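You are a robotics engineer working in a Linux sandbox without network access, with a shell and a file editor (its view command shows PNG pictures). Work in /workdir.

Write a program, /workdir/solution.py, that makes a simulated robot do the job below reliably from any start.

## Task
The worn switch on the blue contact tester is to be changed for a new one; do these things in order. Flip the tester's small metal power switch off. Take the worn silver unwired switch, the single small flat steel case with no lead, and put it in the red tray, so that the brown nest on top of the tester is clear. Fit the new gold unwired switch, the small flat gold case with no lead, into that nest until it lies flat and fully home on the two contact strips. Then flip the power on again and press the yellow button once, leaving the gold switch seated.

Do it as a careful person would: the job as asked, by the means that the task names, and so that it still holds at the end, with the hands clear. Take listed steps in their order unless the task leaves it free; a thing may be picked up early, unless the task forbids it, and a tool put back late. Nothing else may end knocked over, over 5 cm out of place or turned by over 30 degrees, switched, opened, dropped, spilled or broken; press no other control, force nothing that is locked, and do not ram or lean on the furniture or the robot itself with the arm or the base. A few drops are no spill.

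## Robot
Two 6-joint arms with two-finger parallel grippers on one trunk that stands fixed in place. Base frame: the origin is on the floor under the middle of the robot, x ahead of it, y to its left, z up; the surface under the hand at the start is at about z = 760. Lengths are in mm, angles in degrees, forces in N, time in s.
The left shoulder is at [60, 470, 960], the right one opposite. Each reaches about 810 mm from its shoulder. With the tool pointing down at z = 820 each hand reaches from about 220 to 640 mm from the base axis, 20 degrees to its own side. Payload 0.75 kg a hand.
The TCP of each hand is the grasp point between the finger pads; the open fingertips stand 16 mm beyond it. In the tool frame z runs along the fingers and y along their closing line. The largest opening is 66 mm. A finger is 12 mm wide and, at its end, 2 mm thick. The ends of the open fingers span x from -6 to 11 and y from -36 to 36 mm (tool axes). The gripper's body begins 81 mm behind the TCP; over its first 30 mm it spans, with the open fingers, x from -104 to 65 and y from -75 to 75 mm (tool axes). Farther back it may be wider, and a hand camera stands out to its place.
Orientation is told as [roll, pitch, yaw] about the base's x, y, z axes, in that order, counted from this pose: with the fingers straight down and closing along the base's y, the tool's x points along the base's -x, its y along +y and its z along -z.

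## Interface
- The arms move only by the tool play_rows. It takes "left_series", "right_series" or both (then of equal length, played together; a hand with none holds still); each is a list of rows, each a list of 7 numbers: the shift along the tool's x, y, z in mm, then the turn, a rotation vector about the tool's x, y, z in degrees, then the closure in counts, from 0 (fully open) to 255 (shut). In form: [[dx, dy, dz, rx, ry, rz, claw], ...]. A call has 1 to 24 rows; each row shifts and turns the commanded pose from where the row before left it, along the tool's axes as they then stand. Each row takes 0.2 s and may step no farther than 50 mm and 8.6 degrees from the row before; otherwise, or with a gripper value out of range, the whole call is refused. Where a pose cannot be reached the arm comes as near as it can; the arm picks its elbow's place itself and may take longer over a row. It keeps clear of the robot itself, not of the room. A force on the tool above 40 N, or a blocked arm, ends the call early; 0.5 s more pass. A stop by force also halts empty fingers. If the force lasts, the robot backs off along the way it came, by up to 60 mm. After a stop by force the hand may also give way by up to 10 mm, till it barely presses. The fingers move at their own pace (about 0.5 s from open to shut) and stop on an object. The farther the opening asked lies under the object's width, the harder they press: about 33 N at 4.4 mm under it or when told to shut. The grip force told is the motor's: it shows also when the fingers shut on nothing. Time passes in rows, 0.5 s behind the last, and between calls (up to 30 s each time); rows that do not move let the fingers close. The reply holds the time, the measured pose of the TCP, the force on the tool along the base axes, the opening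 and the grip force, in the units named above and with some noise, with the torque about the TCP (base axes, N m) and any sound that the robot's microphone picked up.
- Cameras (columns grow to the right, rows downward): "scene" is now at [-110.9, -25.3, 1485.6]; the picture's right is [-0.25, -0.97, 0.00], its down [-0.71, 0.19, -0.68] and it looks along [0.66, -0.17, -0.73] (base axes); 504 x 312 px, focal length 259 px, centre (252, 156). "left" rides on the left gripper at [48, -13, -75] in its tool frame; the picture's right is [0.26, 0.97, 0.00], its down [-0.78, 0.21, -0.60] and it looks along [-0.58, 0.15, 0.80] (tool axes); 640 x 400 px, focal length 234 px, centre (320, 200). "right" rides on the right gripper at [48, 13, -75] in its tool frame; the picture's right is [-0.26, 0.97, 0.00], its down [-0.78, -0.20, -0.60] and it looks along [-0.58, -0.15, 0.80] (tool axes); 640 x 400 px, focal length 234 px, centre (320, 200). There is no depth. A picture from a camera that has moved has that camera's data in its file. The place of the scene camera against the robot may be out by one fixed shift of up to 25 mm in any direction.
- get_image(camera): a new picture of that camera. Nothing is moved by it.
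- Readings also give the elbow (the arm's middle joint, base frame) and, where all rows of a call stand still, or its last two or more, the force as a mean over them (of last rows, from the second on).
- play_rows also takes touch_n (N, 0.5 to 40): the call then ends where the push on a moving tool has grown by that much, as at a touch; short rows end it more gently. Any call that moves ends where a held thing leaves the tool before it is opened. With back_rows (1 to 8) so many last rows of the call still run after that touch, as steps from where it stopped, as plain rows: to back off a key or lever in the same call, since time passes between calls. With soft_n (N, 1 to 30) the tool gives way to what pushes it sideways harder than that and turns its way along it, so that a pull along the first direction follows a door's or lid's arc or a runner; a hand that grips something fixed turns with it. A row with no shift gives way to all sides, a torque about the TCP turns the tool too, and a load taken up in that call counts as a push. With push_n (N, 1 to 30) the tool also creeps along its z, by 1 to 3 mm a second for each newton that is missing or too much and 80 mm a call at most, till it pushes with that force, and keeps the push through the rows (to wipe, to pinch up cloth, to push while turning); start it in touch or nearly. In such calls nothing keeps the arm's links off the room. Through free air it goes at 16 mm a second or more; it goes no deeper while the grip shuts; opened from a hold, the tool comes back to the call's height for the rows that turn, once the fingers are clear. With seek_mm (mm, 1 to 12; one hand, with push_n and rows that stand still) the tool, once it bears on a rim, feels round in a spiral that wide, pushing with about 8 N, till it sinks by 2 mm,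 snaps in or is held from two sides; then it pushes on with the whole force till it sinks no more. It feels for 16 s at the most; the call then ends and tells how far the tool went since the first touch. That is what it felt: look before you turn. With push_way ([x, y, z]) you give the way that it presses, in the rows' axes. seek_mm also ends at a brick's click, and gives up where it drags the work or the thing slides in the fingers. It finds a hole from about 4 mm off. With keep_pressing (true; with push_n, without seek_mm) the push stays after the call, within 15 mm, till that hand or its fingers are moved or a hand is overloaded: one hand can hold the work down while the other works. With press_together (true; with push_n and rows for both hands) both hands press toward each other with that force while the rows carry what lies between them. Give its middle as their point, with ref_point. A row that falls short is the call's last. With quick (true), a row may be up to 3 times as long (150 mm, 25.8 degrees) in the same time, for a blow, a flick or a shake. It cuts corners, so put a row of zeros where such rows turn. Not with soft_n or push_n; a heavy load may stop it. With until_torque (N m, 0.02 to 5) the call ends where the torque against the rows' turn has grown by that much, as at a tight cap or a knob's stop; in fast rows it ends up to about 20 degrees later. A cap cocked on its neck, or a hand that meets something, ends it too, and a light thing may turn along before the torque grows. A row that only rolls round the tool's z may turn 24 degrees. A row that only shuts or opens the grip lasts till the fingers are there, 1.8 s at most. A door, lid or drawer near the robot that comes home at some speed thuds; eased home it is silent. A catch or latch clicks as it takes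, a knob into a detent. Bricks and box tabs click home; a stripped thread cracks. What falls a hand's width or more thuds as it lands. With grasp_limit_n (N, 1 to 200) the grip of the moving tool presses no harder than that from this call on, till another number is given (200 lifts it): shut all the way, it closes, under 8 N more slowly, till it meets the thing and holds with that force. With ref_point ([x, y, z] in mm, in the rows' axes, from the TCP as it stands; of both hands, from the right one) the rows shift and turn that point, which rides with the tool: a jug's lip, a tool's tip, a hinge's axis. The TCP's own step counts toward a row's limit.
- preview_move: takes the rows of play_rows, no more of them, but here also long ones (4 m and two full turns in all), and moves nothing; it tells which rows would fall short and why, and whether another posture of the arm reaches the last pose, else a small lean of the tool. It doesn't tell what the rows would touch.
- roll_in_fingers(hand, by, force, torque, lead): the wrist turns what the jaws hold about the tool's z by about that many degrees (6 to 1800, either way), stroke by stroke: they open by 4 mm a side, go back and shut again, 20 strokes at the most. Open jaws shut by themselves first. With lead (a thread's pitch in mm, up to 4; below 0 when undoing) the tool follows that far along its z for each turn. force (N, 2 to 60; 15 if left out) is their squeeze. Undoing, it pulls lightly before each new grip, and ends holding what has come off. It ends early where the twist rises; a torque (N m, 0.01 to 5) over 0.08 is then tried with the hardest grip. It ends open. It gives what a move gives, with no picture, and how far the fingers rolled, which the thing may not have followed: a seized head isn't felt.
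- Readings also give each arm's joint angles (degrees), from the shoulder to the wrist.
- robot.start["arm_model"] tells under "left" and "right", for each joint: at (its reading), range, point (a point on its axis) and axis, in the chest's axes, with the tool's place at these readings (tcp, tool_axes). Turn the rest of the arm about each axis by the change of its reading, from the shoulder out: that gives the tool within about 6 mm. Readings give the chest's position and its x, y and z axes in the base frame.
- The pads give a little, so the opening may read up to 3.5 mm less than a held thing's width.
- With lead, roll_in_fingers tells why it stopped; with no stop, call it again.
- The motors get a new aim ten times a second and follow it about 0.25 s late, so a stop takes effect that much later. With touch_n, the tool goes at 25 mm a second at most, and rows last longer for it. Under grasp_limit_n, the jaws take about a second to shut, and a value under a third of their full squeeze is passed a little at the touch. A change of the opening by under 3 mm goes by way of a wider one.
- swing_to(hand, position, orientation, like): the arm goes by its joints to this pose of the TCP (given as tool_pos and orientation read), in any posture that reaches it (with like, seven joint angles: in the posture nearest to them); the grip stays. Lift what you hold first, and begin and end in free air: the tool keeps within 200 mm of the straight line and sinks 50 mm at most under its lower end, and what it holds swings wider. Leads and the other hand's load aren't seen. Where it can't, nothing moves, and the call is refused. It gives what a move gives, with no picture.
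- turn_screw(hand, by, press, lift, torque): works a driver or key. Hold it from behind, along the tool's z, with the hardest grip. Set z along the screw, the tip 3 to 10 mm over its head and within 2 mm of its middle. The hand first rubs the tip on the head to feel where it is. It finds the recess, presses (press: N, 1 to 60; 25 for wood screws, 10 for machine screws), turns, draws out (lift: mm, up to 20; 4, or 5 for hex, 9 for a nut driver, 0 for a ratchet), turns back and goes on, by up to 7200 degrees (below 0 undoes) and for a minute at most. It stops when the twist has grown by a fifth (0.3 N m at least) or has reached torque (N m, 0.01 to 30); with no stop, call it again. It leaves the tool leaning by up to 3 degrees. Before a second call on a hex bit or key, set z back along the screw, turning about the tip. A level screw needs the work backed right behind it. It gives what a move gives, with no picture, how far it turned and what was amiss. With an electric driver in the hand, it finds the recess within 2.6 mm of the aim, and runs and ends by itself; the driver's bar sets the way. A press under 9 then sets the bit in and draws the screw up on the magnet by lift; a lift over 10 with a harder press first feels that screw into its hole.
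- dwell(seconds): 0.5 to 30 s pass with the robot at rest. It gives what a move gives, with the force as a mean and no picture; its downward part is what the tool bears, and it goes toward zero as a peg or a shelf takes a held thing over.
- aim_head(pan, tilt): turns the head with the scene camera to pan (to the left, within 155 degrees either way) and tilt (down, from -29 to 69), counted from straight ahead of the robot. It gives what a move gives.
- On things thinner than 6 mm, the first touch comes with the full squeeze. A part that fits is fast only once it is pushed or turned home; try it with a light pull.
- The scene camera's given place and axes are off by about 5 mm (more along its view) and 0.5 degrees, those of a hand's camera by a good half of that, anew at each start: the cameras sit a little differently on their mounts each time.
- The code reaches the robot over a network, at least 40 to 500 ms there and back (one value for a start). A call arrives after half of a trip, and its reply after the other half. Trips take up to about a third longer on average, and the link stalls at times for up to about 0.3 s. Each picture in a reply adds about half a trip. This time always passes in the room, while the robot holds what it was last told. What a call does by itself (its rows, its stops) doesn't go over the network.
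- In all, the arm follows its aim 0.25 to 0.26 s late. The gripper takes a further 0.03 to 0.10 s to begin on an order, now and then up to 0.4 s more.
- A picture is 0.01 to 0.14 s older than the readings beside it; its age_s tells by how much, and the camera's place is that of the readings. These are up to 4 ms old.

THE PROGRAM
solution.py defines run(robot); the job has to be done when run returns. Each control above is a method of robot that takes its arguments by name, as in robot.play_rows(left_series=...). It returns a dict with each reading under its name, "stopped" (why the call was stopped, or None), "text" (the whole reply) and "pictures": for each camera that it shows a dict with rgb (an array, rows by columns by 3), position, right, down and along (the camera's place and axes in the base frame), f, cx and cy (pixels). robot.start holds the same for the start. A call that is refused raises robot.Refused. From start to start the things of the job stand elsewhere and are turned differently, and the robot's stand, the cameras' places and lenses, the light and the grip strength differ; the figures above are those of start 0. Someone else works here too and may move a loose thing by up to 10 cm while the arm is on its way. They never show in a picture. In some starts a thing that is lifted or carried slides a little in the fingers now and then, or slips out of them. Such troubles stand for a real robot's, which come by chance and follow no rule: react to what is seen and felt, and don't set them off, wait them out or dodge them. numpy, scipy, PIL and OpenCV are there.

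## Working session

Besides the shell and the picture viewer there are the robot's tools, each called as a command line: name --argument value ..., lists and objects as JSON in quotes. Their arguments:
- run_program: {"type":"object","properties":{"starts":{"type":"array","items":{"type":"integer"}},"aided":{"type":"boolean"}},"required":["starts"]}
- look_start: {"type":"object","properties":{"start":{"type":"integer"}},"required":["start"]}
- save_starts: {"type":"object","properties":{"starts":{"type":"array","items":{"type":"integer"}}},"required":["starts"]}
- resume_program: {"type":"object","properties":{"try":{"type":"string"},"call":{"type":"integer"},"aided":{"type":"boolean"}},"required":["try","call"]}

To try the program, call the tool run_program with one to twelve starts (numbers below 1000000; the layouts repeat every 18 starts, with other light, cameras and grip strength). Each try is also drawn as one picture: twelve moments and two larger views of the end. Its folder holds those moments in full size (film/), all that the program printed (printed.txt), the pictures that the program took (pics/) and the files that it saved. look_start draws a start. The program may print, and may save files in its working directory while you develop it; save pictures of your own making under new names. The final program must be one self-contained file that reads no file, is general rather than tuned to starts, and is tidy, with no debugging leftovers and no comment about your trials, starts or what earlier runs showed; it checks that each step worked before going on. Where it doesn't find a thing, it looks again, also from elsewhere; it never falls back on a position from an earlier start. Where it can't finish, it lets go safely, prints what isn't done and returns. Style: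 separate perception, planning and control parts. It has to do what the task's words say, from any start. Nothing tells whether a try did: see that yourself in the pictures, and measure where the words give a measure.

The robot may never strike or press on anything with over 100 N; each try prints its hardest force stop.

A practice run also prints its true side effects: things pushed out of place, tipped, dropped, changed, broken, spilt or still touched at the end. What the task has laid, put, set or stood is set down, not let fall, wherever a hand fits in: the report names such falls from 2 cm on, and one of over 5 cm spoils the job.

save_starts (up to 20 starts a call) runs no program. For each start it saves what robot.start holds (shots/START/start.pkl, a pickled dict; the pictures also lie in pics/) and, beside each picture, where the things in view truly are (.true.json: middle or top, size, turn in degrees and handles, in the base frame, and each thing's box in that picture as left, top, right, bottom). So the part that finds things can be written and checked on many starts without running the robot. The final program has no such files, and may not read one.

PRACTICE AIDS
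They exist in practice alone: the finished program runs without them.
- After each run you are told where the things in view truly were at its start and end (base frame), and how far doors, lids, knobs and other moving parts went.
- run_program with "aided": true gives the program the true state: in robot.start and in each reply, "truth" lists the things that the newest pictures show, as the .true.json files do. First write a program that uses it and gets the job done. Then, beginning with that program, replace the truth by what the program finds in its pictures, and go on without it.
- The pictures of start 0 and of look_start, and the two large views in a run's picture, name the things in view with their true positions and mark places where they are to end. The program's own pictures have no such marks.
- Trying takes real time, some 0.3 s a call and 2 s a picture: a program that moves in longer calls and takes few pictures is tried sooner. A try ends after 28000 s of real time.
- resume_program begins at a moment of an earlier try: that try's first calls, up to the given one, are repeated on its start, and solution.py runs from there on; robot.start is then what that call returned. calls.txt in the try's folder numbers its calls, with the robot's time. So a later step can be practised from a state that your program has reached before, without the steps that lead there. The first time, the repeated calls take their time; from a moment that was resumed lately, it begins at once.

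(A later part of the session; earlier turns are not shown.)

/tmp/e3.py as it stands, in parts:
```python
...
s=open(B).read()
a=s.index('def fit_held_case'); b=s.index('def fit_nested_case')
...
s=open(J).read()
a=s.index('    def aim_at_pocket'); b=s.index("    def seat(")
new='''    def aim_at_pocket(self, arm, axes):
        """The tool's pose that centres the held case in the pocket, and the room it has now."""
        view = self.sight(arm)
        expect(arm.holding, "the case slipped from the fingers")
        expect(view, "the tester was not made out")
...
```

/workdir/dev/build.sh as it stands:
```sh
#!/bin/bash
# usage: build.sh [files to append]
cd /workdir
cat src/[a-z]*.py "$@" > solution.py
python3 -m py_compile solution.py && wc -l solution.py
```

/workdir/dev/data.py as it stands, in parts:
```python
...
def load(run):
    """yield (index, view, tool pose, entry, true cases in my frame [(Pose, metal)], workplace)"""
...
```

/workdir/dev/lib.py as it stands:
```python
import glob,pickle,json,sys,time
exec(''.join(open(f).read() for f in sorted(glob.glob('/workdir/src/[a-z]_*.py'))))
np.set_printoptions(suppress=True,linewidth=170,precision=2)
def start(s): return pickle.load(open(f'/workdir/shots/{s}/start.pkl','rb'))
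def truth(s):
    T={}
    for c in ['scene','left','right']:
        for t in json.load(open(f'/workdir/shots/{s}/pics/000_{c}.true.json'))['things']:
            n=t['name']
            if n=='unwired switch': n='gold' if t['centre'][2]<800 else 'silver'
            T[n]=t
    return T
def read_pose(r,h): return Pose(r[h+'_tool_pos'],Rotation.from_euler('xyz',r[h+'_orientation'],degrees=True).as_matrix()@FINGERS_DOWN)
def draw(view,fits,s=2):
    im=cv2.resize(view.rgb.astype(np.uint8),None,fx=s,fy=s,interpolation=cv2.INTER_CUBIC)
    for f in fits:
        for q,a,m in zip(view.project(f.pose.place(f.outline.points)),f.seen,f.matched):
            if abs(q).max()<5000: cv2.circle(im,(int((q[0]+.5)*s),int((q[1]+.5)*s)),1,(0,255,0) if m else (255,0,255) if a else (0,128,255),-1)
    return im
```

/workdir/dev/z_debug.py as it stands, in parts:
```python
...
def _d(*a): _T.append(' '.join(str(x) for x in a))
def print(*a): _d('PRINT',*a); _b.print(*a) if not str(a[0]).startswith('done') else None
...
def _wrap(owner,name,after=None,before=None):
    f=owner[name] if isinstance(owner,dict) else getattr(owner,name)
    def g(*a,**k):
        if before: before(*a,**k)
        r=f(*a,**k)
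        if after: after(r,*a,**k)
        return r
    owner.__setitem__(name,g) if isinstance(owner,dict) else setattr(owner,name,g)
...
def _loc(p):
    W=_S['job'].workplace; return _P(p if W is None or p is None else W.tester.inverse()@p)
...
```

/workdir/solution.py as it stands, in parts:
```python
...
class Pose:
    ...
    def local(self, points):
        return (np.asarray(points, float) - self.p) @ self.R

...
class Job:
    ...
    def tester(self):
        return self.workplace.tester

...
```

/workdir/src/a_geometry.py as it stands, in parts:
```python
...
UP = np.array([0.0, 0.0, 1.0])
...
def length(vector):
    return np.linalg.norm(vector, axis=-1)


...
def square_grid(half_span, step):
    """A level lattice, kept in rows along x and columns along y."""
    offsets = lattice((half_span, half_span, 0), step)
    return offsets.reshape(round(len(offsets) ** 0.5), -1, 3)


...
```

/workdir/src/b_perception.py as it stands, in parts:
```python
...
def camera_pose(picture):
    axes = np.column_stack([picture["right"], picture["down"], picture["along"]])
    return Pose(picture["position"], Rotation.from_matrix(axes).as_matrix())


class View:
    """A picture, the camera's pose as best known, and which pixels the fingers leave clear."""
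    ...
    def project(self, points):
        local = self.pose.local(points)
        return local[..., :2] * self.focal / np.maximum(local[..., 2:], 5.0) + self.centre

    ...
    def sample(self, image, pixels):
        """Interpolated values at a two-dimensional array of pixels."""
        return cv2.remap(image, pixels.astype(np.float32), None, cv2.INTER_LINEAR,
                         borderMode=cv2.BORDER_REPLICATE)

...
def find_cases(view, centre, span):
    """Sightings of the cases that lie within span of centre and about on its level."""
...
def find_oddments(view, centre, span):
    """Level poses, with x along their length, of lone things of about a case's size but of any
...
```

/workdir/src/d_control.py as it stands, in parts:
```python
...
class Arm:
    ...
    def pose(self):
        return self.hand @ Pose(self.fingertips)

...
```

run_program --starts '[63,64,65,66,67,68,69,70,71,72,74,75]'

```text
start 63: the program ran to its end; ended at 240 s after 150 calls; force stops 0; side effects: none; picture: runs/034_start63/film.png
truly, at the start (base frame, mm): tester power switch middle [501.0, 7.0, 839.0], turned to 18.0 degrees (shut -18.0, open 18.0); unwired switch middle [493.0, 144.0, 836.0], turned -168.0 degrees; red parts tray top [314.0, -175.0, 763.0], turned 17.0 degrees; unwired switch middle [350.0, 210.0, 764.0], turned -74.0 degrees; tester nest top [500.0, 132.0, 830.0], turned -90.0 degrees; test button middle [497.0, 60.0, 827.0], slid to -0.0 (shut 0.0, open 4.0); parts tray middle [314.0, -175.0, 780.0], turned 17.0 degrees; heat dial middle [514.0, -231.0, 845.0], turned to 0.0 degrees (shut 0.0, open 180.0); wired switch middle [314.0, 449.0, 843.0], turned -47.0 degrees; switch bunch middle [536.0, 382.0, 805.0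], turned -90.0 degrees; switch bunch middle [473.0, 430.0, 789.0], turned -90.0 degrees; white sleeve bunch middle [475.0, 458.0, 822.0], turned -87.0 degrees; white sleeve bunch middle [540.0, 429.0, 828.0], turned -91.0 degrees; switch bunch middle [464.0, 509.0, 821.0], turned -90.0 degrees; wired switch middle [327.0, 500.0, 805.0], turned -159.0 degrees; wired switch middle [346.0, 544.0, 858.0], turned -72.0 degrees
truly, at the end (base frame, mm): tester power switch middle [501.0, 7.0, 839.0], turned to 18.0 degrees (shut -18.0, open 18.0); unwired switch middle [314.0, -171.0, 768.0], turned -61.0 degrees; red parts tray top [315.0, -174.0, 763.0], turned 17.0 degrees; unwired switch middle [500.0, 132.0, 834.0], turned -90.0 degrees; tester nest top [500.0, 132.0, 830.0], turned -90.0 degrees; test button middle [497.0, 60.0, 827.0], slid to -0.0 (shut 0.0, open 4.0); wired switch middle [314.0, 449.0, 843.0], turned -47.0 degrees; wired switch middle [346.0, 543.0, 858.0], turned -72.0 degrees; wired switch middle [327.0, 500.0, 805.0], turned -159.0 degrees; wired switch middle [332.0, 587.0, 862.0], turned -75.0 degrees; wired switch middle [328.0, 596.0, 870.0], turned -100.0 degrees; white sleeve bunch middle [474.0, 458.0, 822.0], turned -88.0 degrees; wired switch middle [401.0, 565.0, 858.0], turned -90.0 degrees; steel case middle [267.0, 481.0, 764.0], turned -110.0 degrees; switch bunch middle [464.0, 509.0, 821.0], turned -90.0 degrees; switch bunch middle [473.0, 430.0, 789.0], turned -90.0 degrees
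truly, parts that move: tester power switch turns from -18 (shut) to 18 (open) degrees: 18 at the start, -18 to 18 on the way, 18 at the end; test button slides from 0 (shut) to 4 (open) mm: -0 at the start, -0 to 4 on the way, -0 at the end; heat dial turns from 0 (shut) to 180 (open) degrees: 0 at the start, 0 to 0 on the way, 0 at the end; cooling fan switch turns from -18 (shut) to 18 (open) degrees: -18 at the start, -18 to -18 on the way, -18 at the end
done: find the tester
done: switch the power off
done: put the silver switch in the red tray
done: seat the gold switch in the nest
done: switch the power on
done: press the yellow button

start 64: the program ran to its end; ended at 230 s after 156 calls; force stops 0; side effects: none; picture: runs/034_start64/film.png
truly, at the start (base frame, mm): tester power switch middle [501.0, 7.0, 839.0], turned to 18.0 degrees (shut -18.0, open 18.0); unwired switch middle [500.0, 115.0, 836.0], turned -90.0 degrees; red parts tray top [320.0, -120.0, 763.0], turned -90.0 degrees; unwired switch middle [340.0, 100.0, 764.0], turned -90.0 degrees; tester nest top [500.0, 132.0, 830.0], turned -90.0 degrees; test button middle [497.0, 60.0, 827.0], slid to -0.0 (shut 0.0, open 4.0); parts tray middle [320.0, -120.0, 780.0], turned -90.0 degrees; heat dial middle [514.0, -231.0, 845.0], turned to 0.0 degrees (shut 0.0, open 180.0); cooling fan switch middle [510.0, -286.0, 852.0], turned to -18.0 degrees (shut -18.0, open 18.0); wired switch middle [314.0, 449.0, 843.0], turned -47.0 degrees; switch bunch middle [536.0, 382.0, 805.0], turned -90.0 degrees; switch bunch middle [473.0, 430.0, 789.0], turned -90.0 degrees; white sleeve bunch middle [475.0, 458.0, 822.0], turned -87.0 degrees; white sleeve bunch middle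 [540.0, 429.0, 828.0], turned -91.0 degrees; switch bunch middle [464.0, 509.0, 821.0], turned -90.0 degrees; wired switch middle [327.0, 500.0, 805.0], turned -159.0 degrees
truly, at the end (base frame, mm): tester power switch middle [501.0, 7.0, 839.0], turned to 18.0 degrees (shut -18.0, open 18.0); unwired switch middle [322.0, -119.0, 768.0], turned -147.0 degrees; red parts tray top [320.0, -119.0, 763.0], turned -90.0 degrees; unwired switch middle [500.0, 132.0, 834.0], turned -90.0 degrees; tester nest top [500.0, 132.0, 830.0], turned -90.0 degrees; test button middle [497.0, 60.0, 827.0], slid to -0.0 (shut 0.0, open 4.0); wired switch middle [314.0, 449.0, 843.0], turned -47.0 degrees; wired switch middle [346.0, 544.0, 858.0], turned -72.0 degrees; cooling fan switch middle [510.0, -286.0, 852.0], turned to -18.0 degrees (shut -18.0, open 18.0); wired switch middle [328.0, 596.0, 870.0], turned -100.0 degrees; white sleeve bunch middle [475.0, 458.0, 822.0], turned -87.0 degrees; heat dial middle [514.0, -231.0, 845.0], turned to 0.0 degrees (shut 0.0, open 180.0); switch bunch middle [464.0, 509.0, 821.0], turned -90.0 degrees; switch bunch middle [473.0, 430.0, 789.0], turned -90.0 degrees; wired switch middle [386.0, 598.0, 857.0], turned -75.0 degrees; steel case middle [283.0, 563.0, 764.0], turned -106.0 degrees
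truly, parts that move: tester power switch turns from -18 (shut) to 18 (open) degrees: 18 at the start, -18 to 18 on the way, 18 at the end; test button slides from 0 (shut) to 4 (open) mm: -0 at the start, -0 to 4 on the way, -0 at the end; heat dial turns from 0 (shut) to 180 (open) degrees: 0 at the start, 0 to 0 on the way, 0 at the end; cooling fan switch turns from -18 (shut) to 18 (open) degrees: -18 at the start, -18 to -18 on the way, -18 at the end
done: find the tester
done: switch the power off
done: put the silver switch in the red tray
done: seat the gold switch in the nest
done: switch the power on
done: press the yellow button

start 65: the program ran to its end; ended at 241 s after 193 calls; force stops 0; side effects: none; picture: runs/034_start65/film.png
truly, at the start (base frame, mm): tester power switch middle [551.0, 7.0, 839.0], turned to 18.0 degrees (shut -18.0, open 18.0); unwired switch middle [550.0, 115.0, 836.0], turned -90.0 degrees; red parts tray top [370.0, -120.0, 763.0], turned -90.0 degrees; unwired switch middle [390.0, 100.0, 764.0], turned -90.0 degrees; tester nest top [550.0, 132.0, 830.0], turned -90.0 degrees; test button middle [547.0, 60.0, 827.0], slid to -0.0 (shut 0.0, open 4.0); parts tray middle [370.0, -120.0, 780.0], turned -90.0 degrees; heat dial middle [564.0, -231.0, 845.0], turned to 0.0 degrees (shut 0.0, open 180.0); cooling fan switch middle [560.0, -286.0, 852.0], turned to -18.0 degrees (shut -18.0, open 18.0); wired switch middle [364.0, 449.0, 843.0], turned -47.0 degrees
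truly, at the end (base frame, mm): tester power switch middle [551.0, 7.0, 839.0], turned to 18.0 degrees (shut -18.0, open 18.0); unwired switch middle [377.0, -122.0, 768.0], turned -150.0 degrees; red parts tray top [371.0, -118.0, 763.0], turned -90.0 degrees; unwired switch middle [550.0, 132.0, 834.0], turned -92.0 degrees; tester nest top [550.0, 132.0, 830.0], turned -90.0 degrees; test button middle [547.0, 60.0, 827.0], slid to -0.0 (shut 0.0, open 4.0); wired switch middle [364.0, 449.0, 843.0], turned -47.0 degrees; wired switch middle [396.0, 544.0, 858.0], turned -72.0 degrees; steel case middle [317.0, 481.0, 764.0], turned -110.0 degrees; wired switch middle [381.0, 588.0, 862.0], turned -76.0 degrees; wired switch middle [378.0, 596.0, 870.0], turned -100.0 degrees; white sleeve bunch middle [525.0, 458.0, 822.0], turned -87.0 degrees; wired switch middle [360.0, 563.0, 789.0], turned -81.0 degrees; switch bunch middle [513.0, 509.0, 821.0], turned -90.0 degrees; cooling fan switch middle [560.0, -286.0, 852.0], turned to -18.0 degrees (shut -18.0, open 18.0); switch bunch middle [523.0, 430.0, 789.0], turned -90.0 degrees
truly, parts that move: tester power switch turns from -18 (shut) to 18 (open) degrees: 18 at the start, -18 to 18 on the way, 18 at the end; test button slides from 0 (shut) to 4 (open) mm: -0 at the start, -0 to 4 on the way, -0 at the end; heat dial turns from 0 (shut) to 180 (open) degrees: 0 at the start, 0 to 0 on the way, 0 at the end; cooling fan switch turns from -18 (shut) to 18 (open) degrees: -18 at the start, -18 to -18 on the way, -18 at the end
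done: find the tester
done: switch the power off
done: put the silver switch in the red tray
done: seat the gold switch in the nest
done: switch the power on
done: press the yellow button

start 66: the program ran to its end; ended at 148 s after 92 calls; force stops 0; side effects: spare was dropped, not set down; unwired switch was let fall 9 cm into its place; picture: runs/034_start66/film.png
truly, at the start (base frame, mm): tester power switch middle [501.0, 7.0, 839.0], turned to 18.0 degrees (shut -18.0, open 18.0); unwired switch middle [500.0, 115.0, 836.0], turned -90.0 degrees; red parts tray top [320.0, -120.0, 763.0], turned -90.0 degrees; unwired switch middle [340.0, 100.0, 764.0], turned -90.0 degrees; tester nest top [500.0, 132.0, 830.0], turned -90.0 degrees; parts tray middle [320.0, -120.0, 780.0], turned -90.0 degrees; heat dial middle [514.0, -231.0, 845.0], turned to 0.0 degrees (shut 0.0, open 180.0); cooling fan switch middle [510.0, -286.0, 852.0], turned to -18.0 degrees (shut -18.0, open 18.0); wired switch middle [314.0, 449.0, 843.0], turned -47.0 degrees; white sleeve bunch middle [475.0, 458.0, 822.0], turned -87.0 degrees; switch bunch middle [473.0, 430.0, 789.0], turned -90.0 degrees; switch bunch middle [536.0, 382.0, 805.0], turned -90.0 degrees
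truly, at the end (base frame, mm): unwired switch middle [355.0, -133.0, 773.0], turned -38.0 degrees; red parts tray top [320.0, -120.0, 763.0], turned -90.0 degrees; unwired switch middle [340.0, 100.0, 764.0], turned -90.0 degrees; tester nest top [500.0, 132.0, 830.0], turned -90.0 degrees; test button middle [497.0, 60.0, 827.0], slid to -0.0 (shut 0.0, open 4.0); wired switch middle [314.0, 449.0, 843.0], turned -47.0 degrees; wired switch middle [346.0, 544.0, 858.0], turned -72.0 degrees; wired switch middle [328.0, 596.0, 870.0], turned -100.0 degrees; steel case middle [267.0, 481.0, 764.0], turned -110.0 degrees; wired switch middle [401.0, 566.0, 858.0], turned -91.0 degrees; white sleeve bunch middle [475.0, 458.0, 822.0], turned -87.0 degrees; switch bunch middle [464.0, 509.0, 821.0], turned -90.0 degrees; cooling fan switch middle [510.0, -286.0, 852.0], turned to -18.0 degrees (shut -18.0, open 18.0); wired switch middle [386.0, 598.0, 857.0], turned -75.0 degrees; switch bunch middle [473.0, 430.0, 789.0], turned -90.0 degrees; heat dial middle [514.0, -231.0, 845.0], turned to 0.0 degrees (shut 0.0, open 180.0)
truly, parts that move: tester power switch turns from -18 (shut) to 18 (open) degrees: 18 at the start, -18 to 18 on the way, -18 at the end; heat dial turns from 0 (shut) to 180 (open) degrees: 0 at the start, 0 to 0 on the way, 0 at the end; cooling fan switch turns from -18 (shut) to 18 (open) degrees: -18 at the start, -18 to -18 on the way, -18 at the end; test button slides from 0 (shut) to 4 (open) mm: -0 at the start, -0 to -0 on the way, -0 at the end
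done: find the tester
done: switch the power off
silver switch: the case slipped from the fingers; looking again
stopped because the silver switch was not found; not done: put the silver switch in the red tray, seat the gold switch in the nest, switch the power on, press the yellow button

start 67: the program ran to its end; ended at 190 s after 142 calls; force stops 0; side effects: none; picture: runs/034_start67/film.png
truly, at the start (base frame, mm): tester power switch middle [501.0, 107.0, 839.0], turned to 18.0 degrees (shut -18.0, open 18.0); unwired switch middle [500.0, 215.0, 836.0], turned -90.0 degrees; red parts tray top [359.0, -132.0, 763.0], turned -82.0 degrees; unwired switch middle [376.0, 145.0, 764.0], turned 113.0 degrees; tester nest top [500.0, 232.0, 830.0], turned -90.0 degrees; test button middle [497.0, 160.0, 827.0], slid to -0.0 (shut 0.0, open 4.0); parts tray middle [359.0, -132.0, 780.0], turned -82.0 degrees; heat dial middle [514.0, -131.0, 845.0], turned to 0.0 degrees (shut 0.0, open 180.0); cooling fan switch middle [510.0, -186.0, 852.0], turned to -18.0 degrees (shut -18.0, open 18.0); wired switch middle [314.0, 549.0, 843.0], turned -47.0 degrees
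truly, at the end (base frame, mm): tester power switch middle [501.0, 107.0, 839.0], turned to 18.0 degrees (shut -18.0, open 18.0); unwired switch middle [364.0, -125.0, 768.0], turned -60.0 degrees; red parts tray top [361.0, -130.0, 763.0], turned -82.0 degrees; unwired switch middle [501.0, 233.0, 834.0], turned 90.0 degrees; tester nest top [500.0, 232.0, 830.0], turned -90.0 degrees; test button middle [497.0, 160.0, 827.0], slid to -0.0 (shut 0.0, open 4.0); wired switch middle [314.0, 549.0, 843.0], turned -47.0 degrees; wired switch middle [327.0, 600.0, 805.0], turned -159.0 degrees; white sleeve bunch middle [475.0, 558.0, 822.0], turned -87.0 degrees; wired switch middle [346.0, 644.0, 858.0], turned -72.0 degrees; switch bunch middle [473.0, 530.0, 789.0], turned -90.0 degrees; steel case middle [267.0, 581.0, 764.0], turned -110.0 degrees; parts tray middle [361.0, -130.0, 780.0], turned -82.0 degrees; switch bunch middle [463.0, 609.0, 821.0], turned -90.0 degrees; switch bunch middle [536.0, 482.0, 805.0], turned -90.0 degrees; heat dial middle [514.0, -131.0, 845.0], turned to 0.0 degrees (shut 0.0, open 180.0)
truly, parts that move: tester power switch turns from -18 (shut) to 18 (open) degrees: 18 at the start, -18 to 18 on the way, 18 at the end; test button slides from 0 (shut) to 4 (open) mm: -0 at the start, -0 to 4 on the way, -0 at the end; heat dial turns from 0 (shut) to 180 (open) degrees: 0 at the start, 0 to 0 on the way, 0 at the end; cooling fan switch turns from -18 (shut) to 18 (open) degrees: -18 at the start, -18 to -18 on the way, -18 at the end
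done: find the tester
done: switch the power off
done: put the silver switch in the red tray
done: seat the gold switch in the nest
done: switch the power on
done: press the yellow button

start 68: the program ran to its end; ended at 269 s after 193 calls; force stops 0; side effects: none; picture: runs/034_start68/film.png
truly, at the start (base frame, mm): tester power switch middle [501.0, 7.0, 839.0], turned to 18.0 degrees (shut -18.0, open 18.0); unwired switch middle [500.0, 115.0, 836.0], turned -90.0 degrees; red parts tray top [320.0, -120.0, 763.0], turned -90.0 degrees; unwired switch middle [340.0, 100.0, 764.0], turned -90.0 degrees; tester nest top [500.0, 132.0, 830.0], turned -90.0 degrees; test button middle [497.0, 60.0, 827.0], slid to -0.0 (shut 0.0, open 4.0); parts tray middle [320.0, -120.0, 780.0], turned -90.0 degrees; heat dial middle [514.0, -231.0, 845.0], turned to 0.0 degrees (shut 0.0, open 180.0); cooling fan switch middle [510.0, -286.0, 852.0], turned to -18.0 degrees (shut -18.0, open 18.0); wired switch middle [314.0, 449.0, 843.0], turned -47.0 degrees; switch bunch middle [536.0, 382.0, 805.0], turned -90.0 degrees; switch bunch middle [473.0, 430.0, 789.0], turned -90.0 degrees; white sleeve bunch middle [475.0, 458.0, 822.0], turned -87.0 degrees; white sleeve bunch middle [540.0, 429.0, 828.0], turned -91.0 degrees
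truly, at the end (base frame, mm): tester power switch middle [501.0, 7.0, 839.0], turned to 18.0 degrees (shut -18.0, open 18.0); unwired switch middle [318.0, -124.0, 768.0], turned -58.0 degrees; red parts tray top [320.0, -120.0, 763.0], turned -90.0 degrees; unwired switch middle [500.0, 133.0, 834.0], turned -90.0 degrees; tester nest top [500.0, 132.0, 830.0], turned -90.0 degrees; test button middle [497.0, 60.0, 827.0], slid to -0.0 (shut 0.0, open 4.0); wired switch middle [314.0, 449.0, 843.0], turned -47.0 degrees; wired switch middle [346.0, 544.0, 858.0], turned -72.0 degrees; wired switch middle [327.0, 500.0, 805.0], turned -159.0 degrees; cooling fan switch middle [510.0, -286.0, 852.0], turned to -18.0 degrees (shut -18.0, open 18.0); wired switch middle [331.0, 588.0, 862.0], turned -76.0 degrees; wired switch middle [328.0, 596.0, 870.0], turned -100.0 degrees; steel case middle [267.0, 481.0, 764.0], turned -110.0 degrees; white sleeve bunch middle [475.0, 458.0, 822.0], turned -87.0 degrees; wired switch middle [401.0, 566.0, 858.0], turned -91.0 degrees; switch bunch middle [463.0, 509.0, 821.0], turned -90.0 degrees
truly, parts that move: tester power switch turns from -18 (shut) to 18 (open) degrees: 18 at the start, -18 to 18 on the way, 18 at the end; test button slides from 0 (shut) to 4 (open) mm: -0 at the start, -0 to 4 on the way, -0 at the end; heat dial turns from 0 (shut) to 180 (open) degrees: 0 at the start, 0 to 0 on the way, 0 at the end; cooling fan switch turns from -18 (shut) to 18 (open) degrees: -18 at the start, -18 to -18 on the way, -18 at the end
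done: find the tester
done: switch the power off
done: put the silver switch in the red tray
done: seat the gold switch in the nest
done: switch the power on
done: press the yellow button

start 69: the program ran to its end; ended at 242 s after 156 calls; force stops 0; side effects: none; picture: runs/034_start69/film.png
truly, at the start (base frame, mm): tester power switch middle [551.0, -43.0, 839.0], turned to 18.0 degrees (shut -18.0, open 18.0); unwired switch middle [550.0, 65.0, 836.0], turned -90.0 degrees; red parts tray top [370.0, -170.0, 763.0], turned -90.0 degrees; unwired switch middle [390.0, 50.0, 764.0], turned -90.0 degrees; tester nest top [550.0, 82.0, 830.0], turned -90.0 degrees; test button middle [547.0, 10.0, 827.0], slid to -0.0 (shut 0.0, open 4.0); parts tray middle [370.0, -170.0, 780.0], turned -90.0 degrees; wired switch middle [364.0, 399.0, 843.0], turned -47.0 degrees; heat dial middle [564.0, -281.0, 845.0], turned to 0.0 degrees (shut 0.0, open 180.0); cooling fan switch middle [560.0, -336.0, 852.0], turned to -18.0 degrees (shut -18.0, open 18.0)
truly, at the end (base frame, mm): tester power switch middle [551.0, -43.0, 839.0], turned to 18.0 degrees (shut -18.0, open 18.0); unwired switch middle [369.0, -168.0, 768.0], turned -59.0 degrees; red parts tray top [372.0, -168.0, 763.0], turned -90.0 degrees; unwired switch middle [549.0, 82.0, 834.0], turned -90.0 degrees; tester nest top [550.0, 82.0, 830.0], turned -90.0 degrees; test button middle [547.0, 10.0, 827.0], slid to -0.0 (shut 0.0, open 4.0); wired switch middle [364.0, 399.0, 843.0], turned -47.0 degrees; wired switch middle [396.0, 494.0, 858.0], turned -72.0 degrees; wired switch middle [378.0, 546.0, 870.0], turned -100.0 degrees; wired switch middle [382.0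, 538.0, 862.0], turned -76.0 degrees; steel case middle [317.0, 431.0, 764.0], turned -110.0 degrees; wired switch middle [451.0, 516.0, 858.0], turned -91.0 degrees; wired switch middle [436.0, 548.0, 857.0], turned -75.0 degrees; wired switch middle [360.0, 513.0, 789.0], turned -81.0 degrees; white sleeve bunch middle [525.0, 408.0, 822.0], turned -87.0 degrees; switch bunch middle [514.0, 459.0, 821.0], turned -90.0 degrees
truly, parts that move: tester power switch turns from -18 (shut) to 18 (open) degrees: 18 at the start, -18 to 18 on the way, 18 at the end; test button slides from 0 (shut) to 4 (open) mm: -0 at the start, -0 to 4 on the way, -0 at the end; heat dial turns from 0 (shut) to 180 (open) degrees: 0 at the start, 0 to 0 on the way, 0 at the end; cooling fan switch turns from -18 (shut) to 18 (open) degrees: -18 at the start, -18 to -18 on the way, -18 at the end
done: find the tester
done: switch the power off
done: put the silver switch in the red tray
done: seat the gold switch in the nest
done: switch the power on
done: press the yellow button

start 70: the program ran to its end; ended at 208 s after 136 calls; force stops 0; side effects: none; picture: runs/034_start70/film.png
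truly, at the start (base frame, mm): tester power switch middle [501.0, -43.0, 839.0], turned to 18.0 degrees (shut -18.0, open 18.0); unwired switch middle [505.0, 97.0, 836.0], turned 62.0 degrees; red parts tray top [356.0, -97.0, 763.0], turned 64.0 degrees; unwired switch middle [280.0, 42.0, 764.0], turned -171.0 degrees; tester nest top [500.0, 82.0, 830.0], turned -90.0 degrees; test button middle [497.0, 10.0, 827.0], slid to -0.0 (shut 0.0, open 4.0); parts tray middle [356.0, -97.0, 780.0], turned 64.0 degrees; wired switch middle [314.0, 399.0, 843.0], turned -47.0 degrees; switch bunch middle [473.0, 380.0, 789.0], turned -90.0 degrees; white sleeve bunch middle [475.0, 408.0, 822.0], turned -87.0 degrees; switch bunch middle [536.0, 332.0, 805.0], turned -90.0 degrees; heat dial middle [514.0, -281.0, 845.0], turned to 0.0 degrees (shut 0.0, open 180.0); wired switch middle [327.0, 450.0, 805.0], turned -159.0 degrees; switch bunch middle [463.0, 459.0, 821.0], turned -90.0 degrees; white sleeve bunch middle [540.0, 379.0, 828.0], turned -91.0 degrees; wired switch middle [346.0, 494.0, 858.0], turned -72.0 degrees
truly, at the end (base frame, mm): tester power switch middle [501.0, -43.0, 839.0], turned to 18.0 degrees (shut -18.0, open 18.0); unwired switch middle [365.0, -104.0, 768.0], turned 30.0 degrees; red parts tray top [357.0, -98.0, 763.0], turned 64.0 degrees; unwired switch middle [500.0, 82.0, 834.0], turned -90.0 degrees; tester nest top [500.0, 82.0, 830.0], turned -90.0 degrees; test button middle [497.0, 10.0, 827.0], slid to -0.0 (shut 0.0, open 4.0); wired switch middle [346.0, 494.0, 858.0], turned -72.0 degrees; wired switch middle [328.0, 546.0, 870.0], turned -100.0 degrees; wired switch middle [401.0, 516.0, 858.0], turned -91.0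 degrees; wired switch middle [386.0, 548.0, 857.0], turned -75.0 degrees; white sleeve bunch middle [475.0, 408.0, 822.0], turned -87.0 degrees; switch bunch middle [463.0, 459.0, 821.0], turned -90.0 degrees; cooling fan switch middle [510.0, -336.0, 852.0], turned to -18.0 degrees (shut -18.0, open 18.0); switch bunch middle [473.0, 380.0, 789.0], turned -90.0 degrees; heat dial middle [514.0, -281.0, 845.0], turned to 0.0 degrees (shut 0.0, open 180.0); switch lead middle [464.0, 522.0, 845.0]
truly, parts that move: tester power switch turns from -18 (shut) to 18 (open) degrees: 18 at the start, -18 to 18 on the way, 18 at the end; test button slides from 0 (shut) to 4 (open) mm: -0 at the start, -0 to 4 on the way, -0 at the end; heat dial turns from 0 (shut) to 180 (open) degrees: 0 at the start, 0 to 0 on the way, 0 at the end; cooling fan switch turns from -18 (shut) to 18 (open) degrees: -18 at the start, -18 to -18 on the way, -18 at the end
done: find the tester
done: switch the power off
done: put the silver switch in the red tray
done: seat the gold switch in the nest
done: switch the power on
done: press the yellow button

start 71: the program ran to its end; ended at 277 s after 185 calls; force stops 0; side effects: none; picture: runs/034_start71/film.png
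truly, at the start (base frame, mm): unwired switch middle [495.0, 33.0, 835.0], turned 8.0 degrees; red parts tray top [353.0, -190.0, 763.0], turned 159.0 degrees; unwired switch middle [354.0, 53.0, 764.0], turned -107.0 degrees; tester nest top [500.0, 32.0, 830.0], turned -90.0 degrees; heat dial middle [514.0, -331.0, 845.0], turned to 0.0 degrees (shut 0.0, open 180.0); parts tray middle [353.0, -190.0, 780.0], turned 159.0 degrees; cooling fan switch middle [510.0, -386.0, 852.0], turned to -18.0 degrees (shut -18.0, open 18.0); wired switch middle [314.0, 349.0, 843.0], turned -47.0 degrees; white sleeve bunch middle [475.0, 358.0, 822.0], turned -87.0 degrees; switch bunch middle [473.0, 330.0, 789.0], turned -90.0 degrees; wired switch middle [327.0, 400.0, 805.0], turned -159.0 degrees; switch bunch middle [536.0, 282.0, 805.0], turned -90.0 degrees; wired switch middle [346.0, 444.0, 858.0], turned -72.0 degrees; switch bunch middle [463.0, 409.0, 821.0], turned -90.0 degrees; steel case middle [267.0, 381.0, 764.0], turned -110.0 degrees
truly, at the end (base frame, mm): tester power switch middle [501.0, -93.0, 839.0], turned to 18.0 degrees (shut -18.0, open 18.0); unwired switch middle [354.0, -191.0, 768.0], turned 120.0 degrees; red parts tray top [355.0, -188.0, 763.0], turned 159.0 degrees; unwired switch middle [502.0, 31.0, 834.0], turned -90.0 degrees; tester nest top [500.0, 32.0, 830.0], turned -90.0 degrees; test button middle [497.0, -40.0, 827.0], slid to -0.0 (shut 0.0, open 4.0); wired switch middle [314.0, 349.0, 843.0], turned -47.0 degrees; wired switch middle [346.0, 444.0, 858.0], turned -72.0 degrees; wired switch middle [328.0, 496.0, 870.0], turned -100.0 degrees; wired switch middle [401.0, 466.0, 858.0], turned -91.0 degrees; wired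 switch middle [386.0, 498.0, 857.0], turned -75.0 degrees; switch bunch middle [463.0, 409.0, 821.0], turned -90.0 degrees; white sleeve bunch middle [475.0, 358.0, 822.0], turned -87.0 degrees; steel case middle [267.0, 381.0, 764.0], turned -110.0 degrees; switch lead middle [464.0, 472.0, 845.0]; steel case middle [283.0, 463.0, 764.0], turned -106.0 degrees
truly, parts that move: heat dial turns from 0 (shut) to 180 (open) degrees: 0 at the start, 0 to 0 on the way, 0 at the end; cooling fan switch turns from -18 (shut) to 18 (open) degrees: -18 at the start, -18 to -18 on the way, -18 at the end; tester power switch turns from -18 (shut) to 18 (open) degrees: 18 at the start, -18 to 18 on the way, 18 at the end; test button slides from 0 (shut) to 4 (open) mm: -0 at the start, -0 to 4 on the way, -0 at the end
done: find the tester
done: switch the power off
done: put the silver switch in the red tray
done: seat the gold switch in the nest
done: switch the power on
done: press the yellow button

start 72: the program ran to its end; ended at 209 s after 136 calls; force stops 0; side effects: none; picture: runs/034_start72/film.png
truly, at the start (base frame, mm): tester power switch middle [501.0, -43.0, 839.0], turned to 18.0 degrees (shut -18.0, open 18.0); unwired switch middle [500.0, 65.0, 836.0], turned -90.0 degrees; red parts tray top [320.0, -170.0, 763.0], turned -90.0 degrees; unwired switch middle [340.0, 50.0, 764.0], turned -90.0 degrees; tester nest top [500.0, 82.0, 830.0], turned -90.0 degrees; test button middle [497.0, 10.0, 827.0], slid to -0.0 (shut 0.0, open 4.0); parts tray middle [320.0, -170.0, 780.0], turned -90.0 degrees; wired switch middle [314.0, 399.0, 843.0], turned -47.0 degrees; heat dial middle [514.0, -281.0, 845.0], turned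 to 0.0 degrees (shut 0.0, open 180.0); cooling fan switch middle [510.0, -336.0, 852.0], turned to -18.0 degrees (shut -18.0, open 18.0); switch bunch middle [473.0, 380.0, 789.0], turned -90.0 degrees; switch bunch middle [536.0, 332.0, 805.0], turned -90.0 degrees; white sleeve bunch middle [475.0, 408.0, 822.0], turned -87.0 degrees; wired switch middle [327.0, 450.0, 805.0], turned -159.0 degrees; wired switch middle [346.0, 494.0, 858.0], turned -72.0 degrees; switch bunch middle [463.0, 459.0, 821.0], turned -90.0 degrees
truly, at the end (base frame, mm): tester power switch middle [501.0, -43.0, 839.0], turned to 18.0 degrees (shut -18.0, open 18.0); unwired switch middle [321.0, -150.0, 768.0], turned 179.0 degrees; red parts tray top [320.0, -170.0, 763.0], turned -90.0 degrees; unwired switch middle [498.0, 82.0, 834.0], turned -91.0 degrees; tester nest top [500.0, 82.0, 830.0], turned -90.0 degrees; test button middle [497.0, 10.0, 827.0], slid to -0.0 (shut 0.0, open 4.0); wired switch middle [314.0, 399.0, 843.0], turned -47.0 degrees; wired switch middle [346.0, 494.0, 858.0], turned -72.0 degrees; wired switch middle [328.0, 546.0, 870.0], turned -100.0 degrees; wired switch middle [401.0, 516.0, 858.0], turned -91.0 degrees; wired switch middle [386.0, 548.0, 857.0], turned -75.0 degrees; white sleeve bunch middle [475.0, 408.0, 822.0], turned -87.0 degrees; switch bunch middle [463.0, 459.0, 821.0], turned -90.0 degrees; wired switch middle [310.0, 513.0, 789.0], turned -81.0 degrees; cooling fan switch middle [510.0, -336.0, 852.0], turned to -18.0 degrees (shut -18.0, open 18.0); switch bunch middle [473.0, 380.0, 789.0], turned -90.0 degrees
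truly, parts that move: tester power switch turns from -18 (shut) to 18 (open) degrees: 18 at the start, -18 to 18 on the way, 18 at the end; test button slides from 0 (shut) to 4 (open) mm: -0 at the start, -0 to 4 on the way, -0 at the end; heat dial turns from 0 (shut) to 180 (open) degrees: 0 at the start, 0 to 0 on the way, 0 at the end; cooling fan switch turns from -18 (shut) to 18 (open) degrees: -18 at the start, -18 to -18 on the way, -18 at the end
done: find the tester
done: switch the power off
done: put the silver switch in the red tray
done: seat the gold switch in the nest
done: switch the power on
done: press the yellow button

start 74: the program ran to its end; ended at 164 s after 113 calls; force stops 0; side effects: none; picture: runs/034_start74/film.png
truly, at the start (base frame, mm): tester power switch middle [501.0, 7.0, 839.0], turned to 18.0 degrees (shut -18.0, open 18.0); unwired switch middle [500.0, 115.0, 836.0], turned -90.0 degrees; red parts tray top [320.0, -120.0, 763.0], turned -90.0 degrees; unwired switch middle [340.0, 100.0, 764.0], turned -90.0 degrees; tester nest top [500.0, 132.0, 830.0], turned -90.0 degrees; test button middle [497.0, 60.0, 827.0], slid to -0.0 (shut 0.0, open 4.0); parts tray middle [320.0, -120.0, 780.0], turned -90.0 degrees; wired switch middle [314.0, 449.0, 843.0], turned -47.0 degrees; heat dial middle [514.0, -231.0, 845.0], turned to 0.0 degrees (shut 0.0, open 180.0); cooling fan switch middle [510.0, -286.0, 852.0], turned to -18.0 degrees (shut -18.0, open 18.0); switch bunch middle [473.0, 430.0, 789.0], turned -90.0 degrees; switch bunch middle [536.0, 382.0, 805.0], turned -90.0 degrees; white sleeve bunch middle [475.0, 458.0, 822.0], turned -87.0 degrees; wired switch middle [327.0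, 500.0, 805.0], turned -159.0 degrees; white sleeve bunch middle [540.0, 429.0, 828.0], turned -91.0 degrees; switch bunch middle [464.0, 509.0, 821.0], turned -90.0 degrees
truly, at the end (base frame, mm): tester power switch middle [501.0, 7.0, 839.0], turned to 18.0 degrees (shut -18.0, open 18.0); unwired switch middle [319.0, -93.0, 768.0], turned 178.0 degrees; red parts tray top [320.0, -120.0, 763.0], turned -90.0 degrees; unwired switch middle [498.0, 132.0, 834.0], turned -90.0 degrees; tester nest top [500.0, 132.0, 830.0], turned -90.0 degrees; test button middle [497.0, 60.0, 827.0], slid to -0.0 (shut 0.0, open 4.0); wired switch middle [314.0, 449.0, 843.0], turned -47.0 degrees; wired switch middle [346.0, 544.0, 858.0], turned -72.0 degrees; wired switch middle [327.0, 500.0, 805.0], turned -159.0 degrees; wired switch middle [332.0, 588.0, 862.0], turned -76.0 degrees; wired switch middle [328.0, 596.0, 870.0], turned -100.0 degrees; white sleeve bunch middle [475.0, 458.0, 822.0], turned -87.0 degrees; wired switch middle [401.0, 566.0, 858.0], turned -91.0 degrees; switch bunch middle [464.0, 509.0, 821.0], turned -90.0 degrees; cooling fan switch middle [510.0, -286.0, 852.0], turned to -18.0 degrees (shut -18.0, open 18.0); steel case middle [267.0, 481.0, 764.0], turned -110.0 degrees
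truly, parts that move: tester power switch turns from -18 (shut) to 18 (open) degrees: 18 at the start, -18 to 18 on the way, 18 at the end; test button slides from 0 (shut) to 4 (open) mm: -0 at the start, -0 to 4 on the way, -0 at the end; heat dial turns from 0 (shut) to 180 (open) degrees: 0 at the start, 0 to 0 on the way, 0 at the end; cooling fan switch turns from -18 (shut) to 18 (open) degrees: -18 at the start, -18 to -18 on the way, -18 at the end
done: find the tester
done: switch the power off
done: put the silver switch in the red tray
done: seat the gold switch in the nest
done: switch the power on
done: press the yellow button

start 75: the program ran to its end; ended at 146 s after 112 calls; force stops 0; side effects: none; picture: runs/034_start75/film.png
truly, at the start (base frame, mm): tester power switch middle [501.0, 107.0, 839.0], turned to 18.0 degrees (shut -18.0, open 18.0); unwired switch middle [500.0, 215.0, 836.0], turned -90.0 degrees; red parts tray top [320.0, -20.0, 763.0], turned -90.0 degrees; unwired switch middle [340.0, 200.0, 764.0], turned -90.0 degrees; tester nest top [500.0, 232.0, 830.0], turned -90.0 degrees; test button middle [497.0, 160.0, 827.0], slid to -0.0 (shut 0.0, open 4.0); parts tray middle [320.0, -20.0, 780.0], turned -90.0 degrees; heat dial middle [514.0, -131.0, 845.0], turned to 0.0 degrees (shut 0.0, open 180.0); cooling fan switch middle [510.0, -186.0, 852.0], turned to -18.0 degrees (shut -18.0, open 18.0)
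truly, at the end (base frame, mm): tester power switch middle [501.0, 107.0, 839.0], turned to 18.0 degrees (shut -18.0, open 18.0); unwired switch middle [319.0, -17.0, 768.0], turned -120.0 degrees; red parts tray top [320.0, -21.0, 763.0], turned -90.0 degrees; unwired switch middle [499.0, 233.0, 834.0], turned -90.0 degrees; tester nest top [500.0, 232.0, 830.0], turned -90.0 degrees; test button middle [497.0, 160.0, 827.0], slid to -0.0 (shut 0.0, open 4.0); wired switch middle [314.0, 549.0, 843.0], turned -47.0 degrees; wired switch middle [346.0, 644.0, 858.0], turned -72.0 degrees; white sleeve bunch middle [475.0, 558.0, 822.0], turned -87.0 degrees; switch bunch middle [473.0, 530.0, 789.0], turned -90.0 degrees; switch bunch middle [463.0, 609.0, 821.0], turned -90.0 degrees; heat dial middle [514.0, -131.0, 845.0], turned to 0.0 degrees (shut 0.0, open 180.0); switch bunch middle [536.0, 482.0, 805.0], turned -90.0 degrees; wired switch middle [401.0, 666.0, 858.0], turned -91.0 degrees; white sleeve bunch middle [540.0, 529.0, 828.0], turned -91.0 degrees; wired switch middle [328.0, 696.0, 870.0], turned -100.0 degrees
truly, parts that move: tester power switch turns from -18 (shut) to 18 (open) degrees: 18 at the start, -18 to 18 on the way, 18 at the end; test button slides from 0 (shut) to 4 (open) mm: -0 at the start, -0 to 4 on the way, -0 at the end; heat dial turns from 0 (shut) to 180 (open) degrees: 0 at the start, 0 to 0 on the way, 0 at the end; cooling fan switch turns from -18 (shut) to 18 (open) degrees: -18 at the start, -18 to -18 on the way, -18 at the end
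done: find the tester
done: switch the power off
done: put the silver switch in the red tray
done: seat the gold switch in the nest
done: switch the power on
done: press the yellow button
```

```bash
cd /workdir && ls runs/034_start66/pics/*.png | xargs -n1 basename | tr '\n' ' '; python3 - <<'E'
import glob,cv2,numpy as np
F=sorted(glob.glob('runs/034_start66/pics/*.png'))[-17:]
sel=F[0:9]
ims=[]
for f in sel:
    im=cv2.resize(cv2.imread(f),(480,300),interpolation=cv2.INTER_AREA); cv2.putText(im,f.split('/')[-1][:-4],(4,18),0,0.6,(0,255,255),2); ims.append(im)
cv2.imwrite('dev/a.png',np.vstack([np.hstack(ims[i:i+3]) for i in (0,3,6)]))
E
```

```text
000_left.png 000_right.png 000_scene.png 005_scene.png 009_left.png 012_left.png 016_left.png 020_left.png 026_left.png 038_left.png 040_left.png 043_left.png 046_left.png 049_left.png 060_left.png 062_left.png 065_left.png 067_scene.png 069_left.png 075_right.png 078_right.png 082_right.png 086_right.png 088_right.png 091_right.png 093_right.png 096_right.png 098_right.png 100_right.png 103_right.png 105_right.png 109_left.png 111_left.png 
```

View /workdir/dev/a.png

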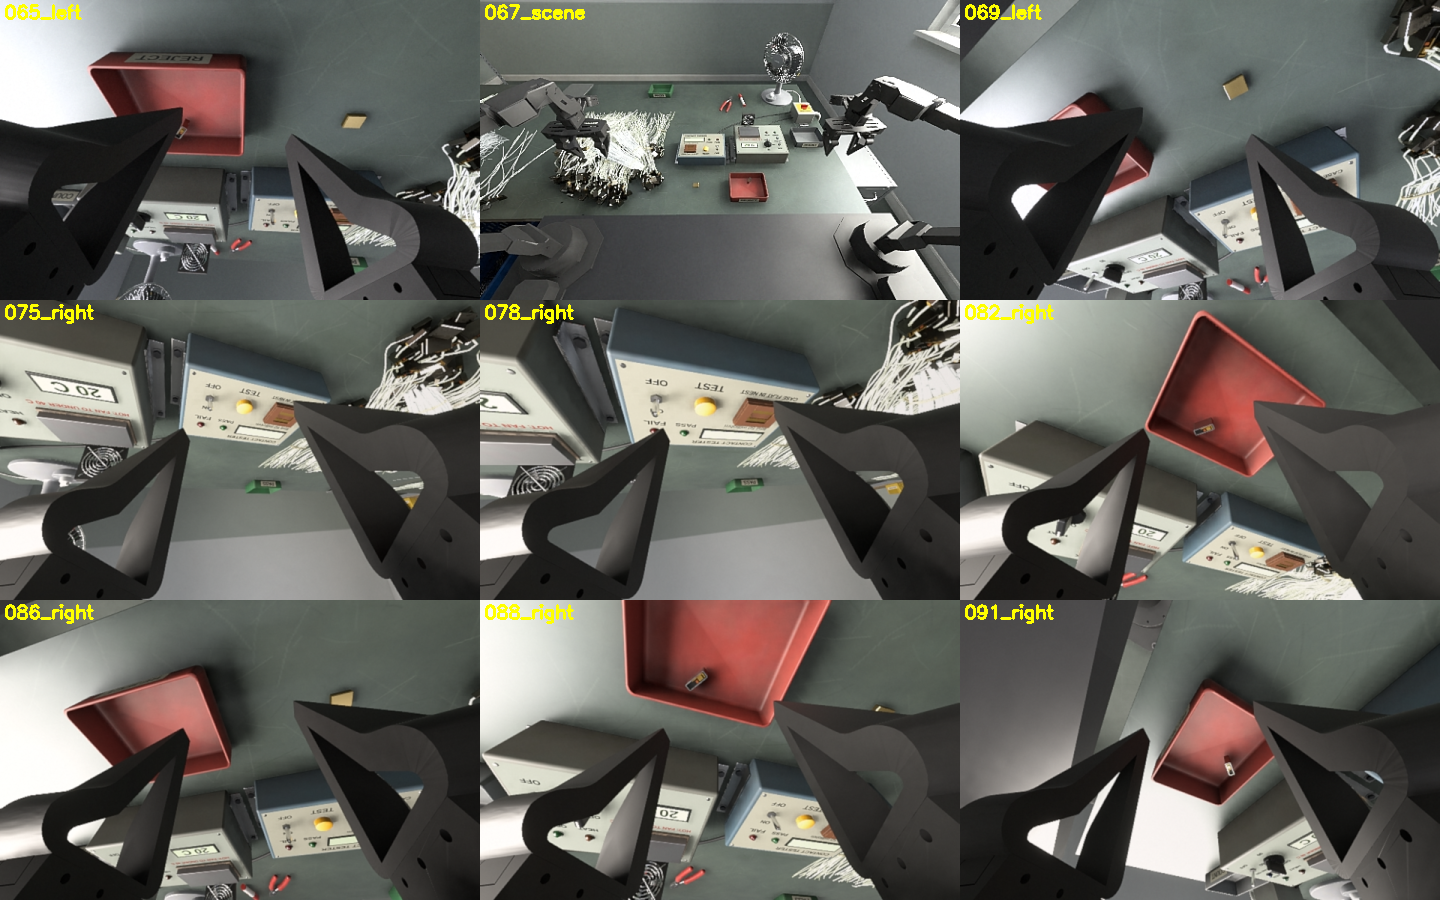

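```bash
cd /workdir && cp solution.py solution_034.py && cat >> dev/z_debug.py <<'E'
_wrap(_G,'find_oddments',lambda r,*a:r and _d('  odd',*[_loc(p) for p in r]))
_wrap(Job,'novelties',lambda r,j,o:_d('NOVELTIES',[np.round(p[:2]).tolist() for p in r]))
_wrap(Job,'locate',None,lambda j,m,t:_d('  leads',[np.round(j.tester.local(p)[:2]).tolist() for p in j.leads[m]]))
E
dev/build.sh dev/z_debug.py
```

```text
1911 solution.py
```

run_program --starts '[66]' --aided true

```text
start 66: the program ran to its end; ended at 180 s after 151 calls; force stops 0; side effects: none; picture: runs/035_start66/film.png
truly, at the start (base frame, mm): tester power switch middle [501.0, 7.0, 839.0], turned to 18.0 degrees (shut -18.0, open 18.0); unwired switch middle [500.0, 115.0, 836.0], turned -90.0 degrees; red parts tray top [320.0, -120.0, 763.0], turned -90.0 degrees; unwired switch middle [340.0, 100.0, 764.0], turned -90.0 degrees; tester nest top [500.0, 132.0, 830.0], turned -90.0 degrees; parts tray middle [320.0, -120.0, 780.0], turned -90.0 degrees; heat dial middle [514.0, -231.0, 845.0], turned to 0.0 degrees (shut 0.0, open 180.0); cooling fan switch middle [510.0, -286.0, 852.0], turned to -18.0 degrees (shut -18.0, open 18.0); wired switch middle [314.0, 449.0, 843.0], turned -47.0 degrees; white sleeve bunch middle [475.0, 458.0, 822.0], turned -87.0 degrees; switch bunch middle [473.0, 430.0, 789.0], turned -90.0 degrees; switch bunch middle [536.0, 382.0, 805.0], turned -90.0 degrees
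truly, at the end (base frame, mm): tester power switch middle [501.0, 7.0, 839.0], turned to 18.0 degrees (shut -18.0, open 18.0); unwired switch middle [317.0, -98.0, 768.0], turned 179.0 degrees; red parts tray top [321.0, -121.0, 763.0], turned -90.0 degrees; unwired switch middle [498.0, 134.0, 834.0], turned -89.0 degrees; tester nest top [500.0, 132.0, 830.0], turned -90.0 degrees; test button middle [497.0, 60.0, 827.0], slid to -0.0 (shut 0.0, open 4.0); wired switch middle [314.0, 449.0, 843.0], turned -47.0 degrees; wired switch middle [346.0, 544.0, 858.0], turned -72.0 degrees; wired switch middle [328.0, 596.0, 870.0], turned -100.0 degrees; wired switch middle [401.0, 566.0, 858.0], turned -91.0 degrees; white sleeve bunch middle [475.0, 458.0, 822.0], turned -87.0 degrees; cooling fan switch middle [510.0, -286.0, 852.0], turned to -18.0 degrees (shut -18.0, open 18.0); switch bunch middle [464.0, 509.0, 821.0], turned -90.0 degrees; wired switch middle [386.0, 598.0, 857.0], turned -75.0 degrees; switch bunch middle [473.0, 430.0, 789.0], turned -90.0 degrees; heat dial middle [514.0, -231.0, 845.0], turned to 0.0 degrees (shut 0.0, open 180.0)
truly, parts that move: tester power switch turns from -18 (shut) to 18 (open) degrees: 18 at the start, -18 to 18 on the way, 18 at the end; heat dial turns from 0 (shut) to 180 (open) degrees: 0 at the start, 0 to 0 on the way, 0 at the end; cooling fan switch turns from -18 (shut) to 18 (open) degrees: -18 at the start, -18 to -18 on the way, -18 at the end; test button slides from 0 (shut) to 4 (open) mm: -0 at the start, -0 to 4 on the way, -0 at the end
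```

```bash
cd /workdir && grep -n "PRINT\|STOP\|FOUND\|leads\|NOVEL\|odd\|TOPPLE" runs/035_start66/trace.txt | cut -c1-150; sed -n '50,62p' runs/034_start66/calls.txt | cut -c1-220; cat > dev/t57.py <<'E'
exec(open('/workdir/dev/lib.py').read())
true=np.array([355,-133,763.])
for n in ('060_left','062_left','065_left','082_right','088_right','091_right','093_right','096_right','098_right','100_right','103_right','105_right'):
    J=json.load(open(f'runs/034_start66/pics/{n}.json')); J['rgb']=cv2.imread(f'runs/034_start66/pics/{n}.png')[...,::-1]
    v=View(J,camera_pose(J)); c=np.r_[(v.pose.p+v.pose.R[:,2]*(760-v.pose.p[2])/v.pose.R[2,2])[:2],760]
    print(n,v.pose.p.round(),'odd',[p.p[:2].round().tolist() for p in find_oddments(v,true*[1,1,0]+[0,0,760],130)],'cases',[(s.pose.p[:2].round().tolist(),round(s.quality,2),s.metal,s.alone) for s in find_cases(v,true,50)])
E
python3 dev/t57.py
```

```text
8:PRINT done: find the tester
41:PRINT done: switch the power off
42:  leads [[0.0, 0.0]]
56:FOUND [  0.4 -16.9   0. ] y90.9 t0.0 q1.89 silver
88:  leads [[-184.0, -230.0]]
95:  odd [-183.3 -231.3  -72. ] y149.4 t0.0
96:FOUND [-182.5 -232.2  -69. ] y-0.3 t0.0 q2.07 silver
99:PRINT done: put the silver switch in the red tray
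100:  leads [[-163.0, -38.0]]
106:  odd [-164.3  -31.8  -72. ] y77.8 t0.0
107:FOUND [-159.8  -33.1  -72. ] y89.8 t0.0 q2.18 gold
142:  leads [[2.0, -1.0]]
150:FOUND [ 2.5 -1.1 -2. ] y89.6 t0.0 q2.17 gold
213:  leads [[-1.0, 1.0]]
221:FOUND [-1.2  1.  -2. ] y90.1 t0.0 q2.04 gold
241:PRINT done: seat the gold switch in the nest
262:PRINT done: switch the power on
283:PRINT done: press the yellow button
50 70.5 s play_rows
51 70.5 s get_image
52 73.3 s play_rows
53 73.3 s get_image
54 78.0 s play_rows
55 78.1 s get_image
56 81.7 s play_rows
57 81.8 s get_image
58 86.5 s play_rows
59 90.2 s play_rows
60 91.8 s dwell
61 91.9 s get_image
62 93.9 s play_rows
060_left [199. -51. 958.] odd [] cases []
062_left [245. -13. 954.] odd [] cases []
065_left [196. -51. 958.] odd [] cases []
082_right [ 267. -183.  962.] odd [] cases []
088_right [ 300. -116.  966.] odd [] cases []
091_right [230.  -2. 970.] odd [] cases []
093_right [278. -27. 957.] odd [] cases []
096_right [ 234. -130.  969.] odd [] cases []
098_right [196.  45. 958.] odd [] cases []
100_right [212.  57. 946.] odd [] cases []
103_right [ 358. -140.  970.] odd [] cases []
105_right [ 206. -281.  968.] odd [] cases []
```

```bash
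cd /workdir && cat > dev/t58.py <<'E'
exec(open('/workdir/dev/lib.py').read())
true=np.array([355,-133,760.]); rows=[[],[]]
for n in ('082_right','088_right','091_right','096_right','103_right','062_left'):
    J=json.load(open(f'runs/034_start66/pics/{n}.json')); J['rgb']=cv2.imread(f'runs/034_start66/pics/{n}.png')[...,::-1]
    v=View(J,camera_pose(J)); places=true+square_grid(60,1.5); px=v.project(places+10*UP)
    im=v.sample(v.rgb,px).astype(np.uint8); edges=length(v.sample(v.detail,px))>0.075
    busy=cv2.dilate(np.uint8(edges),np.ones((5,5),np.uint8))
    rows[0].append(im); rows[1].append(np.dstack([busy*100+edges*155]*3).astype(np.uint8))
cv2.imwrite('dev/a.png',cv2.resize(np.vstack([np.hstack(r) for r in rows])[...,::-1],None,fx=2.8,fy=2.8,interpolation=cv2.INTER_NEAREST))
E
python3 dev/t58.py
```

```text
(no output)
```

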